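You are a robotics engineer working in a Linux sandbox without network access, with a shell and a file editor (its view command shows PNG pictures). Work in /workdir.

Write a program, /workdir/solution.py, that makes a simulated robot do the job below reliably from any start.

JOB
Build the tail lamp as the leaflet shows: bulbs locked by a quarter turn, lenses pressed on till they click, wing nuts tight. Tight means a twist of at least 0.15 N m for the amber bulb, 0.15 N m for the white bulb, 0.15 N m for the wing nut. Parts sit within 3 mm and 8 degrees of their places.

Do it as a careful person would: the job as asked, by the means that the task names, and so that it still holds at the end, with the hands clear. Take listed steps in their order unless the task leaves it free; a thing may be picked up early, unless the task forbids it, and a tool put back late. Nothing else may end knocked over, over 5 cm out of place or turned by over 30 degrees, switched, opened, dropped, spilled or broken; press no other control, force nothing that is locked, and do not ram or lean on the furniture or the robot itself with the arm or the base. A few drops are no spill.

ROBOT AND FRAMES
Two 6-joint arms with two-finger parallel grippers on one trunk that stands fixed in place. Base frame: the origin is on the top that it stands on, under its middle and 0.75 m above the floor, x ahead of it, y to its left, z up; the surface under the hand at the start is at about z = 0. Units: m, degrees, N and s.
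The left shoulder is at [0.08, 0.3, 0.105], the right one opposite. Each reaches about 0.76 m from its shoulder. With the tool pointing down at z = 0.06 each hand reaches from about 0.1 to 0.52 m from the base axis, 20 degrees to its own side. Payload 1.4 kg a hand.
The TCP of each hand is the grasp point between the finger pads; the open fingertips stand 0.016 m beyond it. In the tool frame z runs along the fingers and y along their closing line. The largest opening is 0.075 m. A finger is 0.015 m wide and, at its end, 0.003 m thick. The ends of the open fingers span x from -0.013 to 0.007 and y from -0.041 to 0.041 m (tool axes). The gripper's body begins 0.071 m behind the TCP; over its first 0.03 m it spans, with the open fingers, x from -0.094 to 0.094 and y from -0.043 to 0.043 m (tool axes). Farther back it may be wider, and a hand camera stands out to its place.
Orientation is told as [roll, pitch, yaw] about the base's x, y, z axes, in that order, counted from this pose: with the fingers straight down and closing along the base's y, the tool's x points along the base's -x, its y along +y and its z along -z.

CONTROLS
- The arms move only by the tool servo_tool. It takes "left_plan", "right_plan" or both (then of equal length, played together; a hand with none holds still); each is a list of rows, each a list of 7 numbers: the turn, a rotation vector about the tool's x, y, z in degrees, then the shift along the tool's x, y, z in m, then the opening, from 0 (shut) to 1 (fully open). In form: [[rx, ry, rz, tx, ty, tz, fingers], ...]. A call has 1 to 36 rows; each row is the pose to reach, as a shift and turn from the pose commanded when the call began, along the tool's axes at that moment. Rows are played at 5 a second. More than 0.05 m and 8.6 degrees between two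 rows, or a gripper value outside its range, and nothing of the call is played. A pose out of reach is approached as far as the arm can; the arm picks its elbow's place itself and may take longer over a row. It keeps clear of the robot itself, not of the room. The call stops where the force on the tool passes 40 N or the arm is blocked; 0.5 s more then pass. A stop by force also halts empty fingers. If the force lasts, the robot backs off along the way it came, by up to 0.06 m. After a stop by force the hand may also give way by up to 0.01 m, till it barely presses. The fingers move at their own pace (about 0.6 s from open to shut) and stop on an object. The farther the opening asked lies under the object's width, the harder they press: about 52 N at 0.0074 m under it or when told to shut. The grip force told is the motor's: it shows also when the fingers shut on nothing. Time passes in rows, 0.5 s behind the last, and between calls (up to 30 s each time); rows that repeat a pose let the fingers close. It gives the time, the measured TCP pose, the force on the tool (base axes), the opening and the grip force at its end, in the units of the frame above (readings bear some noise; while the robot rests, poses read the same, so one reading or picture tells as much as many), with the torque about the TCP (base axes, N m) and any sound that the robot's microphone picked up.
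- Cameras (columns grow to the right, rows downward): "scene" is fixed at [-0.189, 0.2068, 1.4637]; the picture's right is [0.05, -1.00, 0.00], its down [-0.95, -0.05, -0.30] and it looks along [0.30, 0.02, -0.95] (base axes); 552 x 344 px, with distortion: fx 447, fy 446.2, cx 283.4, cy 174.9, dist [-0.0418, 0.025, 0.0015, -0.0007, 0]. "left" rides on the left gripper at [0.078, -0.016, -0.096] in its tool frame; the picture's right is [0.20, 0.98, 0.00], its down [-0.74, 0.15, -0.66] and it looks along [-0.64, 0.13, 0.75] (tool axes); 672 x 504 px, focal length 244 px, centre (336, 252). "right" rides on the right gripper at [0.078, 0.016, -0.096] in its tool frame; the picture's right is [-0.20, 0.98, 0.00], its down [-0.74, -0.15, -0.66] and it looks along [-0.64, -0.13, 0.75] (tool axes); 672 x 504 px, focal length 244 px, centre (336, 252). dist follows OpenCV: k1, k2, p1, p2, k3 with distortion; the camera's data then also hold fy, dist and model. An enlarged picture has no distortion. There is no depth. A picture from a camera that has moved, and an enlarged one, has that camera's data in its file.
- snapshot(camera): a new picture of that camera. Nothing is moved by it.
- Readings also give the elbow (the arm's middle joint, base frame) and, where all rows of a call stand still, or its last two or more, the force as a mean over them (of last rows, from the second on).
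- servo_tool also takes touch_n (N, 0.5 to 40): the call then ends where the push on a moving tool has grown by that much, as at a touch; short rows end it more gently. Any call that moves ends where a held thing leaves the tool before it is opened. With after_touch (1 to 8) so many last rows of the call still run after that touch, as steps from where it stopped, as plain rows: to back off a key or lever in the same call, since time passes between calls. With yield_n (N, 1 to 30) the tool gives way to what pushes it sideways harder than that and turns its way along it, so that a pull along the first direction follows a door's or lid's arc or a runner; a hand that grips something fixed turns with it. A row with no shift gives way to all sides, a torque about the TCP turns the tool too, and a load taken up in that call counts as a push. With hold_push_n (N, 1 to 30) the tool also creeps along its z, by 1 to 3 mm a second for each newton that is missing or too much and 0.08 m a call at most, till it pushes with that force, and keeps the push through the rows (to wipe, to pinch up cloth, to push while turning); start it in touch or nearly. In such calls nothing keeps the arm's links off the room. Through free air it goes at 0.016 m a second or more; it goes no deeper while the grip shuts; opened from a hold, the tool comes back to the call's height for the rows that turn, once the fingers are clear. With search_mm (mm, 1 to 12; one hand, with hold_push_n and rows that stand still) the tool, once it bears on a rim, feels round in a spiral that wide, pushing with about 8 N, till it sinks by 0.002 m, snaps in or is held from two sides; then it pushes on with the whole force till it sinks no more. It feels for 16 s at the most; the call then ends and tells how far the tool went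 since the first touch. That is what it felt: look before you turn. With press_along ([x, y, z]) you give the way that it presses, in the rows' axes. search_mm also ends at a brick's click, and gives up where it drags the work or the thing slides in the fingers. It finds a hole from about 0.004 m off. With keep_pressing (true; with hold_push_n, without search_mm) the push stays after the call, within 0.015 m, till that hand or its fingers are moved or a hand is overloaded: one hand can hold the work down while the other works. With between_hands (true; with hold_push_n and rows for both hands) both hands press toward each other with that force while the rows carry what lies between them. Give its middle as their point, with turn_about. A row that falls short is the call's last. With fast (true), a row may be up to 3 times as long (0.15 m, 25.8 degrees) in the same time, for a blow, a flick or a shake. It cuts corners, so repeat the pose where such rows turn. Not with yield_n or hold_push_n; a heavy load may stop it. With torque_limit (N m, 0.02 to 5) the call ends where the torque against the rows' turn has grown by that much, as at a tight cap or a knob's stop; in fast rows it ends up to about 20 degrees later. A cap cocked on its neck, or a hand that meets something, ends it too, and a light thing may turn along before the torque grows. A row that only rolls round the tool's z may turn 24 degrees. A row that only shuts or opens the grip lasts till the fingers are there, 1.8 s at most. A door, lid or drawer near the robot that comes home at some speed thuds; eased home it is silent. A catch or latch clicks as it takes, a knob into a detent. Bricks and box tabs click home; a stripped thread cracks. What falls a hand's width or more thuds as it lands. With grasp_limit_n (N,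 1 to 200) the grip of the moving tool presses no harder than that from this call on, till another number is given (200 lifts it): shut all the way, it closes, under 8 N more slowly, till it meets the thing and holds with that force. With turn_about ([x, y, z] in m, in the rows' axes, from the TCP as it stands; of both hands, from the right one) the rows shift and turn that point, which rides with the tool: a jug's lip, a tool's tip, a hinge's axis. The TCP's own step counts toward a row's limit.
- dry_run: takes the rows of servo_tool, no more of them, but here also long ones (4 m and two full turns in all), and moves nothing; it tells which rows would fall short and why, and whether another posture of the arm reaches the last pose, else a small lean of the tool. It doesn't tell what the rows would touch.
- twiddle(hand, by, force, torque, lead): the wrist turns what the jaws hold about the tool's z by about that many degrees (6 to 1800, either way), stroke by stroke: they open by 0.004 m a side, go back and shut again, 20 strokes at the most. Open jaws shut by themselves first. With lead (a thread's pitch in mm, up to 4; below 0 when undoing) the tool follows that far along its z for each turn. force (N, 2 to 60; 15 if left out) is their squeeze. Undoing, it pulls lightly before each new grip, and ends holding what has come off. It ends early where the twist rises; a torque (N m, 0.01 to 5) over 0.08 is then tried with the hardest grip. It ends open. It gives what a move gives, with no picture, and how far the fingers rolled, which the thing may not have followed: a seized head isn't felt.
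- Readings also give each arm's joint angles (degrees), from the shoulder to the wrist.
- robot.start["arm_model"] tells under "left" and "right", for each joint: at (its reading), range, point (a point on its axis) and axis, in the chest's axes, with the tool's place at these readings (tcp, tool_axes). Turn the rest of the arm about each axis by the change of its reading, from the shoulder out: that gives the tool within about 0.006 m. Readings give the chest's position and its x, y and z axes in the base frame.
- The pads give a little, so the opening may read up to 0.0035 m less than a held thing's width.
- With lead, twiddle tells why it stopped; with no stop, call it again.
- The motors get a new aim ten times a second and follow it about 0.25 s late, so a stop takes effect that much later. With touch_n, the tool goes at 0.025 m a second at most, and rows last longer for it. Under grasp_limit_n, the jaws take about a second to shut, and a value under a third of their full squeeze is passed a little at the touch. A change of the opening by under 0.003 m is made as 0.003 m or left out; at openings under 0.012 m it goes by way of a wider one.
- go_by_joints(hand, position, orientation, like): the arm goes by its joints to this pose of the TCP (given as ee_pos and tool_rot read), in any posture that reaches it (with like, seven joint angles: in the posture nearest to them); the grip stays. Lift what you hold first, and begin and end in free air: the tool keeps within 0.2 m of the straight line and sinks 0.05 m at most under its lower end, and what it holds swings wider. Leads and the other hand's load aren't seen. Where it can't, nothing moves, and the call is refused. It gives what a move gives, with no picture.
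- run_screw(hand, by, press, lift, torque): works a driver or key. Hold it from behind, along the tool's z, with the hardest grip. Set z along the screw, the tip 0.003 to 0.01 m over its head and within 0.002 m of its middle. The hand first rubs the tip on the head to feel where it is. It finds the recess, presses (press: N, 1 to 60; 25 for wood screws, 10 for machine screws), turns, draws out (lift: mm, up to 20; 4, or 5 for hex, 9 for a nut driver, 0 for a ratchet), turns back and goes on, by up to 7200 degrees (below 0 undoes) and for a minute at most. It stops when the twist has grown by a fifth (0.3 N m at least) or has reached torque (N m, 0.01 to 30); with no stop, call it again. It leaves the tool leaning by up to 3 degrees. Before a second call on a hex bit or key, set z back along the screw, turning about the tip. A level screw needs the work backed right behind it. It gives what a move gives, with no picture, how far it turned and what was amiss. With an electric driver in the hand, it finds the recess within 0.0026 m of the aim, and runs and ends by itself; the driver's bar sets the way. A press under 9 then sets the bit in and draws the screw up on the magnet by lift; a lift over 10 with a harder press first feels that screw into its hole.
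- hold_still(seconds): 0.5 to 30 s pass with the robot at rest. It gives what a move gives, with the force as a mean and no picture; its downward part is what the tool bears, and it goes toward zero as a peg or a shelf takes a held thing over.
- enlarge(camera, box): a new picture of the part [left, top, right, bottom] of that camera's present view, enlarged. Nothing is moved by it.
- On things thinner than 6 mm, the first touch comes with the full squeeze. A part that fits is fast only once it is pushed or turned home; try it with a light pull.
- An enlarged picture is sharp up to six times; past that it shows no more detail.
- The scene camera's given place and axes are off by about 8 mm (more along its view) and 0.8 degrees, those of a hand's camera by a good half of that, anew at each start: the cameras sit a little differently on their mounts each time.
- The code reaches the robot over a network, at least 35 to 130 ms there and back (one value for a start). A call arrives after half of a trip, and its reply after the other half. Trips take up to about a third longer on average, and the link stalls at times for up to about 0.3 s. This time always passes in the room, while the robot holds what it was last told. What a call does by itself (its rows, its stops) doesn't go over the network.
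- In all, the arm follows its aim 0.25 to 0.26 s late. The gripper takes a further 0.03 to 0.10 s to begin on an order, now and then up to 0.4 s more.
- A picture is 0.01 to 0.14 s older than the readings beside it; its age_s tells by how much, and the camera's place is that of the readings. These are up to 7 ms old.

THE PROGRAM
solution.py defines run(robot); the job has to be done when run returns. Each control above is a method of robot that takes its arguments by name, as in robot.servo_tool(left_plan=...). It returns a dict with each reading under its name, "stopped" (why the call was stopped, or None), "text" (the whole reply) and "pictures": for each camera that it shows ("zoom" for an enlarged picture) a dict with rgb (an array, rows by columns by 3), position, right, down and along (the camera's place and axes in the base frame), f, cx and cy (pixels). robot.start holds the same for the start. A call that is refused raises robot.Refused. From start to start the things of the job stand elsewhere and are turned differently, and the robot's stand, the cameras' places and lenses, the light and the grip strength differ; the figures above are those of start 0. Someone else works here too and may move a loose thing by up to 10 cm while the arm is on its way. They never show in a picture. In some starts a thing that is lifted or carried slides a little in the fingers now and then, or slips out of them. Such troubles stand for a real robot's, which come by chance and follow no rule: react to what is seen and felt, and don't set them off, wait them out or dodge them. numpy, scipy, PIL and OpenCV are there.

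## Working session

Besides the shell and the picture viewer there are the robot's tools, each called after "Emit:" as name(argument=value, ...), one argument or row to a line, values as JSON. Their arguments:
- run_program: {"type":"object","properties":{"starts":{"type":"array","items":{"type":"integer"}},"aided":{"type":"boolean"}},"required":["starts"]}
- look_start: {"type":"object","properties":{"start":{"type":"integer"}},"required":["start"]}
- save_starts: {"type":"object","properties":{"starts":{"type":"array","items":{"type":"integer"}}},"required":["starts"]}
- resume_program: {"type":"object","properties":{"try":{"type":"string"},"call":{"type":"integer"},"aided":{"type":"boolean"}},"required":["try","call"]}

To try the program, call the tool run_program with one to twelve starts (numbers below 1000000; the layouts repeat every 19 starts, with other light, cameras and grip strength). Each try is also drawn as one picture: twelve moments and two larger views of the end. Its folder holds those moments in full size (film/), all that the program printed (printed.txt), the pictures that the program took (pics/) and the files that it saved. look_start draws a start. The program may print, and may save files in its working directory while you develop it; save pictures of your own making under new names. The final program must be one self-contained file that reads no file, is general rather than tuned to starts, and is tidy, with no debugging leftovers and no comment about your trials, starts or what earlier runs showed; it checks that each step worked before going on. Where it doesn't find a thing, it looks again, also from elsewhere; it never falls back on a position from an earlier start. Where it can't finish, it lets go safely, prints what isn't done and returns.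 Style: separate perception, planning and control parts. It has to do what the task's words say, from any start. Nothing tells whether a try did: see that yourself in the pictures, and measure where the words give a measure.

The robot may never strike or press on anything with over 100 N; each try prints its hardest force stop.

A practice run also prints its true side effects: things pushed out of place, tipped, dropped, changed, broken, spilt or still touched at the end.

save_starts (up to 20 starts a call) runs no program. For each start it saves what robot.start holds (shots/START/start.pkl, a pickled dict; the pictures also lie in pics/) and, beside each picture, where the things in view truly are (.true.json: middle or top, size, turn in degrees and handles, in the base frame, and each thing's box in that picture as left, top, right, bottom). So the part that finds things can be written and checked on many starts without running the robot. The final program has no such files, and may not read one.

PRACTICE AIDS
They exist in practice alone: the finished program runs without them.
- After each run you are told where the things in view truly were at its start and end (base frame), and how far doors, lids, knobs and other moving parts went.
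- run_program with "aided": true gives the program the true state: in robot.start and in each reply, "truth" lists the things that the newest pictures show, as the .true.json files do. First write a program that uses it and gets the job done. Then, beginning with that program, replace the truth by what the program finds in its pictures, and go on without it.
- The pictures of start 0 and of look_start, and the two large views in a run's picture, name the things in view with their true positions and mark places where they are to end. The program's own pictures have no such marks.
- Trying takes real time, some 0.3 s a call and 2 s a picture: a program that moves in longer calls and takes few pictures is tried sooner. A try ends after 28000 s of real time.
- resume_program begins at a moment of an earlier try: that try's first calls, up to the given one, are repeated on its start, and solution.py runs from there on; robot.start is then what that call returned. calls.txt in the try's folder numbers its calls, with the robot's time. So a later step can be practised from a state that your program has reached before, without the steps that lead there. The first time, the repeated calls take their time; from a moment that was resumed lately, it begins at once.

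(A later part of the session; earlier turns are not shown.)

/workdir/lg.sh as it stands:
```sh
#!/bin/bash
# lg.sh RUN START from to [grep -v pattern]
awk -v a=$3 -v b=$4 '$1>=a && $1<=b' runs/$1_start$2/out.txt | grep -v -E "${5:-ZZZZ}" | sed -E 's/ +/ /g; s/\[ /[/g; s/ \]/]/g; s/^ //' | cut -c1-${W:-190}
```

```bash
cd /workdir && for a in "52 388 412" "52 990 1040" "52 1228 1245" "53 1050 1060" "63 893 903"; do set -- $a; W=230 ./lg.sh 036 $1 $2 $3 'fit housing|review|next_move|examine|recover|!! (perform|fasten|stroke)| back_off [lr][ie]|come_down [lr][ie]|close_on [lr][ie]|settle|sink [lr][ie]| fit .* \[0\. 0\.|push' | sed -E 's/slack \[[^]]*\] //; s/ T \[[^]]*\]//' | awk '{k=$1" "$3; if(k!=p)print; p=k}' | cut -c1-150 | head -14; echo; done
```

```text
390 608.1 stroke white bulb[0 0 58] white bulb y0.0 2.356 -> (right False)
397 622.3 ST close_on r tcp [3.6 -7.7 75.] w 24.4 F [1.1 0. 4.7]
398 627.2 << servo_tool stopped in row 14 (right hand): the held thing left the tool; the commanded pose is now the measured one
401 631.3 stroke white bulb[0 0 58] white bulb y0.0 2.356 -> (right False)
408 643.1 ST close_on r tcp [1. -1.9 74.1] w 24.6 F [0.2 0.9 0.]
409 644.3 << servo_tool stopped in row 3 (right hand): the torque grew by the amount asked; the commanded pose is now the measured one
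411 647.8 resists right white bulb[0 0 58] -> True
411 647.8 ST resists r tcp [0.8 -1.8 74.1] w 24.8 F [-2.5 -3.4 -3.8]

990 1586.5 fit wing_nut 68 0.69 [0.05 0.08 -0.1 0.34 0.03 0.22]
990 1586.5 line_up right wing nut y0.126 [0. 0. 90. 0. 126. 45.] -> None
990 1586.5 ST line_up r tcp [-0.6 122.2 65.9] w 12.0 F [-1.3 -2.2 -1.8] load [-0.4 -0.2 89.8 -0.1 126.5 47.1]
991 1589.6 ST sink r tcp [-0.7 121.9 62.5] w 12.0 F [-4.3 -5.2 0.4] load [-0.5 0.3 89.8 -0.2 126.1 43.7]
993 1592.1 goes_in right wing nut y0.126 -> True
993 1592.1 ST goes_in r tcp [1.2 122.8 58.4] w 12.0 F [-0.5 -0.5 6.4] load [-0.6 0.2 89.8 1.6 127. 39.6]
996 1598.0 >> fasten wing nut[0 126 50] wing nut y0.126
1001 1609.7 fit wing_nut 115 0.62 [0. 0. -3.31 -1.07 0.56 0.41]
1001 1609.7 measure_heading left wing nut[0 126 50] -> -0.05783
1006 1619.6 !! close_on the fingers closed to 2 mm on the wing nut
1010 1626.1 ST back_off l tcp [1.5 138.7 93.] w 20.2 F [-0.7 0.2 -2.9]
1010 1626.1 >> reconsider wing nut[0 126 50] wing nut y0.126
1014 1631.6 fit wing_nut 125 0.71 [-0.99 -1.61 2.44 1.52 -0.73 -1.26]
1014 1631.6 inspect left wing nut[0 126 50] 0.003 -> [-2. -0.5 89. 1.8 125.1 39.7]

1228 2045.2 fit wing_nut 144 0.92 [-11.48 15.07 -7.37 0.13 -1.06 -0.39]
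1228 2045.2 >> perform HOP wing nut[-124 24 7] left g9 final=False cost 8.3 to [13. 23. 118. -124. 101. 2.] q [-65. -4. 140. 9. 2. -5.] wing nut y-0.1
1231 2051.5 fit wing_nut 137 0.78 [-9.19 16.18 -0.51 -0.23 1.67 -0.48]
1234 2056.7 ST sink l tcp [-130.4 37.4 15.6] w 46.0 F [-0.7 -0.2 2.5]
1235 2058.3 << servo_tool stopped in row 2 (left hand): the held thing left the tool; the commanded pose is now the measured one
1235 2058.3 !! close_on stopped in row 2 (left hand): the held thing left the tool; the commanded pose is now the measured one
1239 2063.0 ST back_off l tcp [-128. 33.4 49.5] w 0.0 F [-0.4 0.2 -4.5]
1241 2066.8 fit wing_nut 32 0.34 [0. 0. -7.15 -0.14 -5.78 0.]
1241 2066.8 >> search wing nut .
1245 2073.8 fit wing_nut 34 0.79 [0. 0. 4.99 1.22 0.41 0.]
1245 2073.8 look_for wing nut (. .) . -> wing nut[-114 14 7]
1245 2073.8 search -> True

1051 1638.1 fit wing_nut 133 0.89 [-9.61 -16.19 -0.57 -0.91 -0.86 -0.19]
1057 1645.8 ST sink r tcp [-143.2 -82.6 17.7] w 45.9 F [-0.9 -4.3 3.6]
1058 1647.7 << servo_tool stopped in row 3 (right hand): the held thing left the tool; the commanded pose is now the measured one
1058 1647.7 !! close_on stopped in row 3 (right hand): the held thing left the tool; the commanded pose is now the measured one

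893 1516.8 fit wing_nut 33 0.67 [0. 0. -6.37 0.35 -1.9 0.]
894 1516.8 fit wing_nut 145 0.87 [11.13 15.28 6.35 0.21 -0.46 0.35]
894 1516.8 >> perform HOP wing nut[-115 93 7] right g11 final=False cost 8.2 to [8. 29. 148. -184. -31. 2.] q [64. -10. 141. 26. 20. -37.] wing nut y-
897 1522.6 fit wing_nut 139 0.84 [9.25 16.2 0.55 0.11 0.09 0.57]
900 1527.3 ST sink r tcp [-120.5 82.2 17.1] w 45.9 F [-1.7 -1. 2.8]
901 1529.4 ST close_on r tcp [-119.9 82.5 17.3] w 30.1 F [-1.6 -2.3 2.1]
902 1531.5 << servo_tool stopped in row 4 (right hand): the held thing left the tool; the commanded pose is now the measured one
```

```bash
cd /workdir && wc -l src/*.py && cat src/m_arm.py
```

```text
   113 src/a_geometry.py
    69 src/b_kinematics.py
   134 src/c_solids.py
   359 src/d_models.py
   262 src/e_outline.py
   120 src/f_calibration.py
   120 src/g_eyes.py
   159 src/h_charts.py
   157 src/i_scout.py
   118 src/k_paths.py
   264 src/l_routes.py
   208 src/m_arm.py
   156 src/n_hands.py
   154 src/o_fitter.py
   220 src/z_job.py
  2613 total


# ======================================================================================
# Control: one soft arm
# ======================================================================================

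class Interrupted(Trouble):
    """The robot ended a move early."""


class Arm:
    """Moves an arm in true joint angles.

    The robot is only told shifts, so the aim of the motors is kept here. A joint rests short of its aim by
    its friction; that slack is learnt and added to every move. A force is made by aiming beyond the contact.
    """

    STIFFNESS = np.array([80.0, 80.0, 80.0, 17.0, 17.0, 17.0])
    FRICTION = np.array([0.6, 1.3, 1.0, 0.8, 0.7, 0.8]) * DEG
    TAP_GAIN = np.array([0.42, 0.6, 0.6, 0.42, 0.42, 0.42])
    EASE = 0.25 * DEG

    def __init__(self, robot, side, calibration):
        self.robot, self.side, self.calibration = robot, side, calibration
        self.friction = {way: self.FRICTION.copy() for way in (-1, 1)}
        self.opening = FULL_OPENING
        self.correction = np.eye(4)
        self.load, self.snaps = None, 0
        self.read(robot.start)
        self.aim, self.aim_known = self.reading.copy(), False

    # ---- state

    def read(self, reply):
        """Takes the readings; the tool's pose is finer than the joint angles and refines them."""
        angles = np.delete(reply[self.side + "_joint angles"], 2)
        q = (angles - JOINT_ZERO) * JOINT_SIGN[self.side] * DEG
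        tool = pose(np.subtract(reply[self.side + "_ee_pos"], self.calibration.feet[self.side]),
                    Rotation.from_euler("xyz", reply[self.side + "_tool_rot"], degrees=True).as_matrix() @ TOOL_DOWN)
        scale = np.array([1, 1, 1, 10, 10, 10])
        J, error = jacobian(q) * scale[:, None], difference(tool, chain(q)[0]) * scale
        self.reading = q + np.linalg.solve(J.T @ J + np.eye(6), J.T @ error)
        self.width = reply[self.side + "_width"]
        self.force = np.array(reply[self.side + "_ft_force"])
        self.torque = np.array(reply[self.side + "_torque"])
        self.snaps += "snap" in reply.get("text", "").partition("heard")[2]

    @property
    def foot(self):
        return self.correction @ self.calibration.foot(self.side)

    @property
    def joints(self):
        return self.calibration.true_joints(self.side, self.reading, self.aim)

    @property
    def tool(self):
        return self.foot @ chain(self.joints)[0]

    @property
    def slack(self):
        return self.aim - self.motor_angles(self.joints)

    def motor_angles(self, q):
        return q - self.calibration.joint_error(self.side, q)

    def joints_for(self, tools):
        return solve_chain(inv(self.foot) @ tools)

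    def jacobian(self, point=None):
        return np.kron(np.eye(2), self.foot[:3, :3]) @ jacobian(self.joints, point)

    # ---- aims

    def take_aim(self):
        """Sets the motors' aim to a known one, where the arm stands."""
        if self.aim_known:
            return
        aim = np.clip(self.reading, JOINT_LOW + DEG, JOINT_HIGH - DEG)
        tool = chain(aim)[0]
        try:
            self.read(self.robot.go_by_joints(
                hand=self.side, position=(tool[:3, 3] + self.calibration.feet[self.side]).tolist(),
                orientation=Rotation.from_matrix(tool[:3, :3] @ TOOL_DOWN).as_euler("xyz", degrees=True).tolist()))
            self.aim, self.aim_known = aim, True
        except self.robot.Refused:
            pass

    def rows_through(self, aims, pace, turn):
        """The aims of the rows that lead through these aims, easing in and out."""
        corners = np.vstack([self.aim, aims])
        fine = np.vstack([corners[:1]] + [np.linspace(a, b, 9)[1:] for a, b in zip(corners, corners[1:])])
        T = chain(fine)[0]
        turned = norm(rotvec(T[1:, :3, :3] @ T[:-1, :3, :3].transpose(0, 2, 1)))
        moved = np.maximum(norm(np.diff(T[:, :3, 3], axis=0)), 0.2 * np.abs(np.diff(fine, axis=0)).max(1))
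        run = np.r_[0, np.cumsum(np.maximum(moved / pace, turned / turn) + 1e-9)]
        count = int(np.ceil(run[-1])) + (run[-1] > 2)
        steps = np.ones(count)
        steps[[0, -1]] = 0.5
        at = np.cumsum(steps) / steps.sum() * run[-1]
        return np.stack([np.interp(at, run, column) for column in fine.T], 1)

    def play(self, rows, **options):
        """Plays one row for each aim."""
        rows = np.clip(rows, JOINT_LOW + 0.3 * DEG, JOINT_HIGH - 0.3 * DEG)
        for first in range(0, len(rows), 20):
            part = rows[first:first + 20]
            steps = inv(chain(self.aim)[0]) @ chain(part)[0]
            plan = np.c_[rotvec(steps) / DEG, steps[:, :3, 3], np.full(len(part), self.opening / FULL_OPENING)]
            try:
                reply = self.robot.servo_tool(**{self.side + "_plan": plan.tolist()}, **options)
            except self.robot.Refused as refusal:
                raise Trouble(str(refusal)) from refusal
            self.read(reply)
            self.aim = np.array(part[-1])
            if reply["stopped"] or "out of reach" in reply["text"]:
                self.aim, self.aim_known = self.reading.copy(), False
                raise Interrupted(reply["stopped"]) if reply["stopped"] else Trouble("the arm could not follow")

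    def steer(self, aims, pace=0.03, turn=7 * DEG, rest=1, **options):
        rows = self.rows_through(np.atleast_2d(aims), pace, turn)
        self.play(np.vstack([rows] + [rows[-1]] * rest), **options)

    def grip(self, opening, force=200):
        self.opening = float(np.clip(opening, 0, FULL_OPENING))
        self.play([self.aim] * 3, grasp_limit_n=force)

    def relax(self):
        """Takes all push off the joints."""
        self.steer(self.motor_angles(self.joints), pace=0.012)

    # ---- moves

    def friction_toward(self, way):
        return np.where(way > 0, self.friction[1], -self.friction[-1])

    def learn_friction(self, way, moved):
        slack = self.slack
        for sign in (-1, 1):
            usable = (way == sign) & (moved * sign > 0.1 * DEG) & (slack * sign > 0.2 * DEG) & (slack * sign < 2.4 * DEG)
            self.friction[sign][usable] += 0.6 * (slack * sign - self.friction[sign])[usable]

    def follow(self, path, pace=0.03, turn=7 * DEG, rest=1, learn=True, **options):
        """Moves through the joint angles of a path, leading each joint by its friction."""
        start = anchor = last = self.joints
        slack, way, aims = self.slack, np.zeros(6), []
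        for q in path:
            going = np.abs(q - anchor) > 0.15 * DEG
            turning = going & (np.sign(q - anchor) != way)
            way, anchor = np.where(going, np.sign(q - anchor), way), np.where(going, q, anchor)
            if turning.any():
                start = np.where(turning, last, start)
                slack = np.where(turning, self.friction_toward(way), slack)
                aims.append(self.motor_angles(last) + np.where(turning, 0.8, 1) * slack)
            aims.append(self.motor_angles(q) + slack)
            last = q
        self.steer(aims, pace, turn, rest, **options)
        if learn:
            self.learn_friction(way, self.joints - start)

    def line_to(self, goal, step=0.006):
        """Joint angles along the straight way of the tool to a pose."""
        start = self.tool
        change = difference(goal, start)
        count = int(max(norm(change[3:]) / step, norm(change[:3]) / (4 * DEG))) + 1
        path = self.joints_for(np.array([nudged(start, change * k / count) for k in range(1, count + 1)]))
        if np.isnan(path).any() or np.abs(np.diff(np.vstack([self.joints, path]), axis=0)).max() > 25 * DEG:
            raise Trouble("the way is out of reach")
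        return path

    def glide(self, goal, pace=0.012, **options):
        self.follow(self.line_to(goal), pace, **options)

    def tap(self, change, extra=0.0):
        """Turns joints by less than they would slip by themselves, with one short pulse; it leaves them at ease."""
        way = np.sign(change)
        ease = np.clip(np.where(way != 0, way, self.aim - self.reading), -self.EASE, self.EASE)
        pulse = (1.35 * self.friction_toward(way) + way * extra + change / self.TAP_GAIN - ease) * (way != 0)
        pulse /= max(1, norm(jacobian(self.reading)[:3] @ pulse) / (8 * DEG))
        self.play(self.reading + ease + np.outer((0, 1, 0), pulse))

    def settle(self, goal, point=(0, 0, 0), tolerance=0.4 * MM, height=1.2 * MM, heading=1.0 * DEG, tries=10):
        """Brings a point that rides with the tool to where it lies when the tool is at the goal.

        The heavy joints make coarser steps, so the wrist makes up for what they leave over.
        """
        scale = np.array([1 / (2 * DEG), 1 / (2 * DEG), 1 / heading, 1 / tolerance, 1 / tolerance, 1 / height])
        extra = np.zeros((6, 2))
        for attempt in range(tries + 1):
            error = difference(goal @ pose(point), self.tool @ pose(point)) * scale
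            there = max(norm(error[3:5]), np.abs(error).max()) < 1
            if attempt == tries or (there and np.abs(self.aim - self.reading).max() < 2 * self.EASE):
                return there
            J, change = self.jacobian(point) * scale[:, None], np.zeros(6)
            for joints in () if there else ([3, 4, 5], [1, 3, 4, 5], [1, 2, 3, 4, 5], [0, 1, 2, 3, 4, 5]):
                change[joints] = np.linalg.lstsq(J[:, joints], error, rcond=None)[0]
                if np.abs(error - J @ change).max() < 0.7:
                    break
            if np.abs(change).max() > 12 * DEG:
                raise Trouble("the arm is far from where it should be")
            if np.abs(change).max() > 1.3 * DEG:
                self.follow([self.joints + change], 0.006)
                continue
            change[np.abs(change * norm(J.T)) < 0.3] = 0
            before, slot = self.joints, (np.arange(6), (change > 0).astype(int))
            self.tap(change, extra[slot])
            short = np.abs(change) - np.sign(change) * (self.joints - before)
            extra[slot] = np.clip(extra[slot] + 0.7 * short / self.TAP_GAIN, -0.8 * DEG, 1.5 * DEG)
```

```bash
cd /workdir && cat src/n_hands.py
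```

```text
# ======================================================================================
# Control: going, taking and putting down
# ======================================================================================

class Hands:
    """The basic skills. One arm works at a time while the other is parked."""

    def __init__(self, arms, planner, eyes):
        self.arms, self.planner, self.eyes = arms, planner, eyes
        self.working = set()

    def travel(self, arm, goal):
        other = self.planner.other(arm)
        if other.side in self.working:
            self.park(other)
        self.working.add(arm.side)
        self.move(arm, goal)

    def move(self, arm, goal):
        arm.take_aim()
        arm.correction = np.eye(4)
        arm.follow(self.planner.space(arm).path(arm.joints, goal), rest=2)

    def park(self, arm):
        self.move(arm, self.planner.parking(arm))
        self.working.discard(arm.side)

    def travel_to(self, arm, tool):
        arm.correction = np.eye(4)
        goal = arm.joints_for(tool)
        if not joint_room(goal) > 0:
            raise Trouble("the place is out of reach")
        self.travel(arm, goal)

    def look_at(self, arm, point, **options):
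        """Brings the camera over a point; tells whether it could."""
        arm.correction = np.eye(4)
        outlooks = self.planner.outlooks(arm, point, **options)
        if len(outlooks):
            self.travel(arm, outlooks[0])
        return len(outlooks) > 0

    def sweep(self, arm, lean):
        """Swings the drawn-in hand round high over the table, looking to either side; yields at each halt."""
        outward = 1 if arm.side == "left" else -1
        for roll, swings in ((90, (-55, -25, 5, 35, 65, 95)), (-90, (70, 40, 10, -20, -50)), (0, (50,))):
            for swing in swings:
                arm.follow([perch(outward * swing * DEG, 0.17, 0.195, lean, outward * roll * DEG)], 0.045, 8 * DEG)
                yield
        self.working.add(arm.side)

    def rise(self, arm, height, pace=0.012):
        arm.glide(shifted(arm.tool, EZ * height), pace)

    def close_on(self, arm, part, grasp, squeeze):
        arm.grip(0, squeeze)
        if not grasp.width - 4.5 * MM < arm.width < grasp.width + 2.5 * MM:
            width = arm.width
            arm.grip(grasp.opening)
            raise Trouble(f"the fingers closed to {width / MM:.0f} mm on the {part.kind.name}")

    def come_down(self, arm, part, tool, opening):
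        """Brings the fingers to a pose beside a part, measuring the part once more on the way.

        Fingertips that drag cannot be centred, so they go the last of the way to the table afterwards.
        """
        beside, arm.opening = inv(part.pose) @ tool, opening
        self.travel_to(arm, shifted(tool, EZ * Planner.HOVER))
        arm.glide(shifted(tool, EZ * 0.018), rest=2)
        if self.eyes.measure(arm, part, 1.5 * MM, 1.5 * DEG).score < Eyes.GOOD:
            raise Trouble(f"the {part.kind.name} is not where it was")
        goal, balls = part.pose @ beside, gripper_balls(opening)
        spare = max(0, 3.5 * MM - (apply(goal, balls[:, :3])[:, 2] - balls[:, 3]).min())
        goal = shifted(goal, EZ * spare)
        arm.glide(goal, 0.006)
        arm.settle(goal, tolerance=1.0 * MM, height=1.0 * MM, heading=1.5 * DEG, tries=4)
        if norm((arm.tool - goal)[:3, 3]) > 3.5 * MM:
            raise Trouble(f"the fingers did not get down beside the {part.kind.name}")
        depth = spare + (arm.tool - goal)[2, 3]
        if spare > MM and depth > 0.5 * MM:
            self.sink(arm, depth + 0.5 * MM, EZ * FINGERTIP)

    def take(self, hop):
        """Grips a part and lifts it."""
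        arm, part, grasp = hop.arm, hop.part, hop.grasp
        twin = inv(part.pose) @ hop.source
        self.come_down(arm, part, hop.start, grasp.opening)
        self.close_on(arm, part, grasp, part.kind.squeeze)
        held, meant = inv(arm.tool) @ part.pose @ twin, inv(grasp.tool)
        held[:3, :3] = rot(EY * rotvec(held[:3, :3] @ meant[:3, :3].T)[1]) @ meant[:3, :3]
        held[1, 3] = meant[1, 3]
        arm.load = Load(part, grasp, held, held, arm.width)
        self.rise(arm, Planner.HOVER)

    def shove(self, shove):
        arm, part = shove.arm, shove.part
        self.come_down(arm, part, shove.start, 0.0)
        arm.glide(shifted(arm.tool, shove.way), 0.006, learn=False)
        part.pose = shifted(part.pose, 0.8 * shove.way)
        arm.glide(shifted(arm.tool, 0.15 * -shove.way), 0.006)
        self.rise(arm, Planner.HOVER)

    def let_go(self, arm, opening):
        load = arm.load
        load.part.pose = arm.tool @ load.pose
        arm.grip(opening)
        arm.load = None

    def sink(self, arm, depth, point):
        """Lowers the tool by the shoulder alone, which does not sway it. Gives how far it went."""
        before = apply(arm.tool, point)[2]
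        arm.follow([arm.joints + np.eye(6)[1] * depth / -arm.jacobian(point)[5, 1]], 0.003, rest=2, learn=False)
        return before - apply(arm.tool, point)[2]

    def push(self, arm, force, point, seconds=1.0):
        """Builds up a downward push at a point that rides with the tool."""
        load = arm.jacobian(point)[5] * -force / Arm.STIFFNESS
        aim = arm.motor_angles(arm.joints) + load
        aim[1] += arm.friction[1][1]
        arm.steer(aim, 0.012, rest=int(seconds * 5))

    def put_down(self, arm, target):
        """Sets the load on the table."""
        load = arm.load
        self.travel_to(arm, shifted(target @ inv(load.pose), EZ * Planner.HOVER))
        self.eyes.measure_load(arm)
        arm.glide(shifted(target @ inv(load.pose), EZ * 0.003), 0.008)
        self.sink(arm, 0.005, load.pose[:3, 3])
        arm.relax()
        self.let_go(arm, load.grasp.opening)
        settled = load.part.kind.settled(load.part.pose)
        load.part.pose = settled if tilt_of(target) < 30 * DEG else pose((*settled[:2, 3], target[2, 3]), target[:3, :3])
        self.rise(arm, Planner.HOVER)

    def back_off(self, arm):
        """After a step has failed: takes the push off, lifts the hand clear and gives the part that it has lost."""
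        arm.take_aim()
        load, lost = arm.load, None
        if load:
            arm.grip(0, load.part.kind.squeeze)
            if abs(arm.width - load.width) > 3 * MM:
                self.let_go(arm, load.grasp.opening)
                lost = load.part
        arm.relax()
        if not arm.load and arm.opening < arm.width - 2 * MM:
            arm.grip(arm.width + 8 * MM)
        for bias in (1, 1, 0.002, 0.002, 0.002):
            space, outward = self.planner.space(arm), unit((arm.tool - arm.foot)[:3, 3] * (1, 1, 0))
            tools = np.array([shifted(arm.tool, 0.015 * unit(EZ + aside * outward)) for aside in (0, 1, -1)])
            q = np.nan_to_num(arm.joints_for(tools))
            merits = np.where((space.room(q) > 0) & (space.leeway(q) > 0), space.gaps(q) + (bias, 0, 0), -1)
            if space.gaps(arm.joints[None])[0] < Space.TRAVEL_GAP and merits.max() > -1:
                arm.glide(tools[merits.argmax()])
        return lost
```

```bash
cd /workdir && cat src/o_fitter.py src/z_job.py
```

```text
# ======================================================================================
# Control: setting parts in, pressing them home and turning them tight
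# ======================================================================================

class Fitter:
    """Works at the housing. Every step is measured against the housing itself."""

    FLEX = 0.17 * MM
    PECKS = MM * np.array([(0, 0, 0), (0, 0, 0), (1.2, 0, 0), (-1.2, 0, 0), (0, 1.2, 0), (0, -1.2, 0)])
    PITCH = {NUT: 1 * MM, AMBER_BULB: 4 * MM, WHITE_BULB: 4 * MM}
    STIFF, TIGHT = 0.25, 0.42

    def __init__(self, planner, eyes, hands):
        self.planner, self.eyes, self.hands = planner, eyes, hands

    def sight(self, arm, y):
        self.eyes.anchor(arm, self.eyes.view(arm, np.array((0, 0.6 * y, FLOOR)), 0.13))
        if arm.load:
            self.eyes.measure_load(arm)

    @staticmethod
    def height(arm, force=0.0):
        """How high the load's underside is; under a push the arm bends and reads too low."""
        return (arm.tool @ arm.load.pose)[2, 3] + Fitter.FLEX * force

    def line_up(self, arm, seat, mouth):
        """Holds the load just over a pose, so that it gets there when the shoulder alone lowers it."""
        def over(height):
            slope = arm.jacobian(arm.load.pose[:3, 3])[:, 1]
            return nudged(mouth, slope / slope[5] * height) @ inv(arm.load.pose)

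        arm.glide(over(0.004), 0.008, rest=2)
        for _ in range(3):
            self.sight(arm, seat.y)
            before = arm.reading
            arm.settle(over(0.003), arm.load.pose[:3, 3], heading=seat.heading)
            if arm.reading is before:
                break

    def goes_in(self, arm, seat):
        point, inside = arm.load.pose[:3, 3], max(seat.mouth - 0.0035, (seat.mouth + seat.rest) / 2)
        self.hands.sink(arm, 0.007, point)
        for force in (3, 6, 10):
            self.hands.push(arm, force, point, 0.4)
            if self.height(arm, force) < inside:
                return True
        return False

    def set_in(self, arm, seat, yaw):
        """Brings the load down into its seat; where it catches, it is lifted, measured again and tried a little aside."""
        load = arm.load
        self.hands.travel_to(arm, flat(0, seat.y, yaw, seat.approach) @ inv(load.pose))
        self.sight(arm, seat.y)
        arm.glide(flat(0, seat.y, yaw, seat.approach - 0.002) @ inv(load.pose), 0.008)
        for peck in self.PECKS:
            self.line_up(arm, seat, shifted(flat(0, seat.y, yaw, seat.mouth), peck))
            if self.goes_in(arm, seat):
                if self.height(arm) > seat.rest + 0.002:
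                    arm.glide(shifted(arm.tool, EZ * (seat.rest + MM - self.height(arm))), 0.006, learn=False)
                return
            arm.relax()
            self.hands.rise(arm, 0.01)
        raise Trouble(f"the {seat.kind.name} would not go in")

    def leave(self, arm, seat):
        """Lets go of the load in its seat and lifts the hand off."""
        part = arm.load.part
        arm.relax()
        self.hands.let_go(arm, seat.release)
        part.pose, part.fitted = flat(0, seat.y, yaw_of(part.pose), seat.home if part.fast else seat.rest), True
        self.hands.rise(arm, Planner.HOVER)

    def snaps_home(self, arm, point):
        before = arm.snaps
        for force in (8, 14, 20, 26, 32):
            self.hands.push(arm, force, point, 0.6)
            if arm.snaps > before:
                return True
        return False

    def touch_down(self, part, at, opening, yaws):
        """Brings the fingertips of whichever hand suits best just over a point of a part."""
        axes = [tool_axes(yaw * DEG, lean * DEG) for yaw in yaws for lean in (0, 10, 20, 30)]
        arm, tool = self.planner.stance([pose(at + EZ * 0.004 - R[:, 2] * FINGERTIP, R) for R in axes], opening)
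        arm.opening = opening
        self.hands.travel_to(arm, shifted(tool, EZ * Planner.LIFT))
        self.sight(arm, at[1])
        arm.glide(tool, 0.008)
        return arm

    def press_seal(self, part):
        """Presses the seal's two cross bars down with the open fingers."""
        arm = self.touch_down(part, EZ * (part.pose[2, 3] + 0.003), 0.059, (0, 180))
        for force in (5, 12, 20):
            self.hands.push(arm, force, EZ * FINGERTIP)
        arm.relax()
        self.hands.rise(arm, Planner.HOVER)
        return arm

    def press_lens(self, part):
        """Presses on a lens with the fingertips; gives the arm, and whether the lens has clicked."""
        arm = self.touch_down(part, part.pose[:3, 3] + EZ * 0.052, 0.02, range(0, 360, 30))
        snapped = self.snaps_home(arm, EZ * FINGERTIP)
        arm.relax()
        self.hands.rise(arm, 0.02)
        return arm, snapped

    def stroke(self, part, seat, wanted):
        """Turns a part clockwise in one grip; gives the arm, and whether the part stood tight from the start of it."""
        arm, tools = self.planner.stroke(part, wanted)
        grasp = part.kind.turning_grasps[0]
        arm.opening = grasp.opening
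        self.hands.travel_to(arm, shifted(tools[0], EZ * Planner.LIFT))
        self.eyes.anchor(arm, self.eyes.view(arm, part.pose[:3, 3], 0.08))
        if part.kind.folds and abs(self.eyes.measure_heading(arm, part)) > 14 * DEG:
            return arm, False
        arm.glide(tools[0], 0.008)
        arm.settle(tools[0], tolerance=1.5 * MM, heading=3 * DEG, tries=2)
        self.hands.close_on(arm, part, grasp, 30)
        start, lead = arm.tool, self.PITCH[part.kind] / (2 * np.pi)
        path = [shifted(tool, (start - tools[0])[:3, 3] - EZ * (MM + lead * Planner.STEP * k)) for k, tool in enumerate(tools)]
        try:
            arm.follow(arm.joints_for(np.array(path[1:])), learn=False, torque_limit=self.STIFF)
            stiff = arm.torque[2] > self.STIFF
        except Interrupted:
            stiff = True
        before, after = (np.arctan2(tool[1, 1], tool[0, 1]) for tool in (start, arm.tool))
        turned = (before - after + 0.5) % (2 * np.pi) - 0.5 - stiff * 30 * DEG
        tight = stiff and turned < 20 * DEG and self.resists(arm, part)
        part.pose = flat(0, seat.y, yaw_of(part.pose) - turned, max(seat.home, part.pose[2, 3] - lead * turned))
        arm.relax()
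        arm.grip(grasp.opening)
        self.hands.rise(arm, Planner.LIFT)
        return arm, tight

    def resists(self, arm, part):
        """Whether a gripped part stands against some degrees more with the twist of a tight one."""
        axis, start = pose(part.pose[:3, 3]), arm.tool
        for degrees in (3, 6, 10, 14):
            arm.glide(axis @ flat(0, 0, -degrees * DEG) @ inv(axis) @ start, learn=False, rest=2)
            if arm.torque[2] > self.TIGHT:
                return True
        return False

    def tighten(self, part, seat):
        """Turns a bulb or a nut, stroke by stroke, till it is tight; gives the arm that did it."""
        wanted, strokes = (180 * DEG, 50) if part.kind is NUT else (135 * DEG, 5)
        for _ in range(strokes):
            arm, tight = self.stroke(part, seat, wanted)
            if tight:
                return arm
        raise Trouble(f"the {part.kind.name} does not get tight")


# ======================================================================================
# The job
# ======================================================================================

class Job:
    PATIENCE = 10

    def __init__(self, robot):
        model, chest = robot.start["arm_model"], np.array(robot.start["chest position"])
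        self.calibration = Calibration({side: (chest + model[side]["point"][0]) * (1, 1, 0) for side in SIDES})
        self.bench = Bench()
        self.arms = {side: Arm(robot, side, self.calibration) for side in SIDES}
        self.eyes = Eyes(robot, self.bench, self.calibration)
        self.scout = Scout(self.bench, self.calibration, self.eyes)
        self.planner = Planner(self.bench, self.calibration, self.arms)
        self.hands = Hands(self.arms, self.planner, self.eyes)
        self.fitter = Fitter(self.planner, self.eyes, self.hands)
        self.to_do = list(SEATS)

    # ---- looking

    def shoot(self, arm):
        return self.scout.shoot(arm, self.planner.other(arm))

    def sweep(self, lean=15 * DEG):
        """Wide pictures of the whole table from both hands."""
        for arm in self.arms.values():
            arm.opening = FULL_OPENING
            self.hands.move(arm, perch(0, 0.17, 0.195, lean))
        return [self.shoot(arm) for arm in self.arms.values() for _ in self.hands.sweep(arm, lean)]

    def glance(self, point):
        """A wide picture from high over a point, if a hand can get there."""
        for arm in sorted(self.arms.values(), key=lambda arm: norm(arm.foot[:3, 3] - point)
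                          - 0.2 * (arm.side in self.hands.working)):
            if self.hands.look_at(arm, point, distances=(0.13, 0.16, 0.2)):
                return [self.shoot(arm)]
        return []

    def survey(self):
        """Finds the housing and all that stands round it, and measures the arms against the housing."""
        shots = [self.shoot(arm) for arm in self.arms.values()] + self.sweep()
        for arm in self.arms.values():
            self.eyes.measure_fingertips(arm)
        if not self.scout.find_housing(shots):
            self.calibration.start_from(np.eye(4))
            shots += self.sweep(30 * DEG)
            if not self.scout.find_housing(shots):
                raise Trouble("the housing was not found")
        self.scout.take_stock(shots)
        for arm in self.arms.values():
            for joints in self.planner.varied_outlooks(arm, EZ * FLOOR, 4):
                self.hands.travel(arm, joints)
                self.eyes.anchor(arm, self.eyes.view(arm))

    def search(self, kind, near):
        """Looks for a part round where it last was; tells whether it was found."""
        shots = []
        for corner in square(near, 0.05)[[0, 2, 1, 3]]:
            shots += self.glance(np.r_[corner, 0.02])
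            if len(shots) > 1 and self.scout.look_for(kind, [self.scout.sight(shot) for shot in shots],
                                                      self.scout.top_near(near, 0.22)):
                return True
        return False

    def search_everywhere(self, kind):
        """Looks over the whole table again, and then from over each part of it."""
        shots = self.sweep()
        self.scout.take_stock(shots)
        for x, y in itertools.product((0.25, 0.45), (-0.5, -0.25, 0, 0.25, 0.5)):
            if not self.bench.loose(kind):
                shots += self.glance(apply(self.calibration.base, (x, y, 0.02)))
        if not self.bench.loose(kind):
            self.scout.take_stock(shots)
        if not self.bench.loose(kind):
            raise Trouble(f"no {kind.name} was found")

    def examine(self, move):
        """Looks closely at a part and its neighbours with the hand that is to move it."""
        arm, part = move.arm, move.part
        if not self.hands.look_at(arm, part.middle, like=arm.joints_for(move.start)):
            return
        gone = self.scout.review(self.shoot(arm), part.middle)
        unclear = part not in gone and self.eyes.measure(arm, part, 3 * MM, 0.003 / part.kind.reach).score < Eyes.GOOD
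        if unclear:
            self.bench.things.remove(part)
            gone.append(part)
        for thing in gone:
            self.search(thing.kind, thing.middle)
        if unclear:
            raise Trouble(f"the {part.kind.name} was not seen clearly")

    def viewpoints(self, point):
        """Brings one hand after the other to different outlooks on a point, and yields the arm at each."""
        for arm in sorted(self.arms.values(), key=lambda arm: norm(arm.foot[:3, 3] - point)):
            for joints in self.planner.varied_outlooks(arm, point, 2):
                self.hands.travel(arm, joints)
                yield arm

    def inspect(self, part, doubt, viewpoints):
        """The pose of a part in the housing from the first viewpoint that shows it; None if none does."""
        poses = (self.eyes.inspect(arm, part, doubt) for arm in viewpoints)
        return next((T for T in poses if T is not None), None)

    # ---- building

    def perform(self, move, seat):
        """Makes a move; a lens that it brings to its seat is pressed on in the same grip."""
        arm, part = move.arm, move.part
        if isinstance(move, Shove):
            self.hands.shove(move)
            return
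        self.hands.take(move)
        if not move.final:
            self.hands.put_down(arm, move.target)
            return
        self.fitter.set_in(arm, seat, yaw_of(move.target))
        try:
            part.fast = part.kind in LENSES and self.fitter.snaps_home(arm, arm.load.pose[:3, 3])
        finally:
            self.fitter.leave(arm, seat)

    def fasten(self, part, seat):
        """Presses or turns a part home as its kind needs, and checks that it sits there."""
        arm = self.arms[min(self.hands.working)]
        if part.kind is SEAL:
            arm = self.fitter.press_seal(part)
        elif part.kind.turning_grasps:
            arm = self.fitter.tighten(part, seat)
            part.fast = part.pose[2, 3] < seat.home + 2 * MM
        elif part.kind in LENSES and not part.fast:
            arm, part.fast = self.fitter.press_lens(part)
        part.pose = flat(0, seat.y, yaw_of(part.pose), seat.home)
        seen = self.inspect(part, 1.5 * MM, itertools.chain([arm], () if part.fast else self.viewpoints(part.middle)))
        if not (part.fast if seen is None else seat.holds(seen, 1.7 * MM + part.fast * 1.3 * MM)):
            raise Trouble(f"the {part.kind.name} does not sit home in its place")

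    def reconsider(self, part, seat):
        """After a mishap at a seat: a part that is not well in it counts as loose again, or as lost."""
        seen = self.inspect(part, 3 * MM, self.viewpoints(part.middle))
        if seen is not None and seat.holds(seen, seat.rest - seat.home + 2 * MM):
            part.pose = flat(0, seat.y, yaw_of(seen), np.clip(seen[2, 3], seat.home, seat.rest))
            part.fast = part.fast and seen[2, 3] < seat.home + 2 * MM
        elif part.fast:
            return
        elif seen is not None:
            part.pose, part.fitted = seen, False
        elif self.search(part.kind, part.middle):
            self.bench.things.remove(part)

    def recover(self, seat):
        """Gets the hands clear and empty after a mishap, and finds out where the parts are."""
        for arm in self.arms.values():
            lost = self.hands.back_off(arm) if arm.side in self.hands.working else None
            if lost:
                self.bench.things.remove(lost)
                self.search(lost.kind, lost.middle)
            elif arm.load:
                self.hands.put_down(arm, self.planner.stop_for(arm))
        if self.bench.part_in(seat):
            self.reconsider(self.bench.part_in(seat), seat)

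    def fill(self, seat):
        """Works at a seat, planning anew after every look, move and mishap, till a part sits home in it."""
        done, failed, examined, shaken = [], [], [], False
        for _ in range(50):
            move = None
            try:
                if shaken:
                    self.recover(seat)
                    examined, shaken = [], False
                if self.bench.part_in(seat):
                    self.fasten(self.bench.part_in(seat), seat)
                    return
                if not self.bench.loose(seat.kind):
                    self.search_everywhere(seat.kind)
                move = self.planner.next_move(seat, done, failed)
                if (move.part, move.arm) in examined:
                    self.perform(move, seat)
                    done, examined = done + [move], []
                else:
                    examined.append((move.part, move.arm))
                    self.examine(move)
            except Trouble:
                failed, shaken = failed + [move], True
                if len(failed) >= self.PATIENCE:
                    raise
        raise Trouble(f"the {seat.kind.name} was moved about to no avail")

    def assemble(self):
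        while self.to_do:
            self.fill(self.to_do[0])
            self.to_do.pop(0)

    def withdraw(self):
        """Puts down what a hand still holds and parks both arms."""
        for arm in sorted(self.arms.values(), key=lambda arm: arm.side not in self.hands.working):
            for _ in range(3):
                try:
                    self.hands.back_off(arm)
                    if arm.load:
                        self.hands.put_down(arm, self.planner.stop_for(arm))
                    self.hands.park(arm)
                    break
                except Trouble as trouble:
                    print(f"The {arm.side} arm is not clear yet: {trouble}.")


def run(robot):
    job = Job(robot)
    try:
        job.survey()
        job.assemble()
        print("The tail lamp is built.")
    except Trouble as trouble:
        print(f"Stopped: {trouble}. Not fitted: {', '.join(seat.kind.name for seat in job.to_do)}.")
    finally:
        job.withdraw()
```

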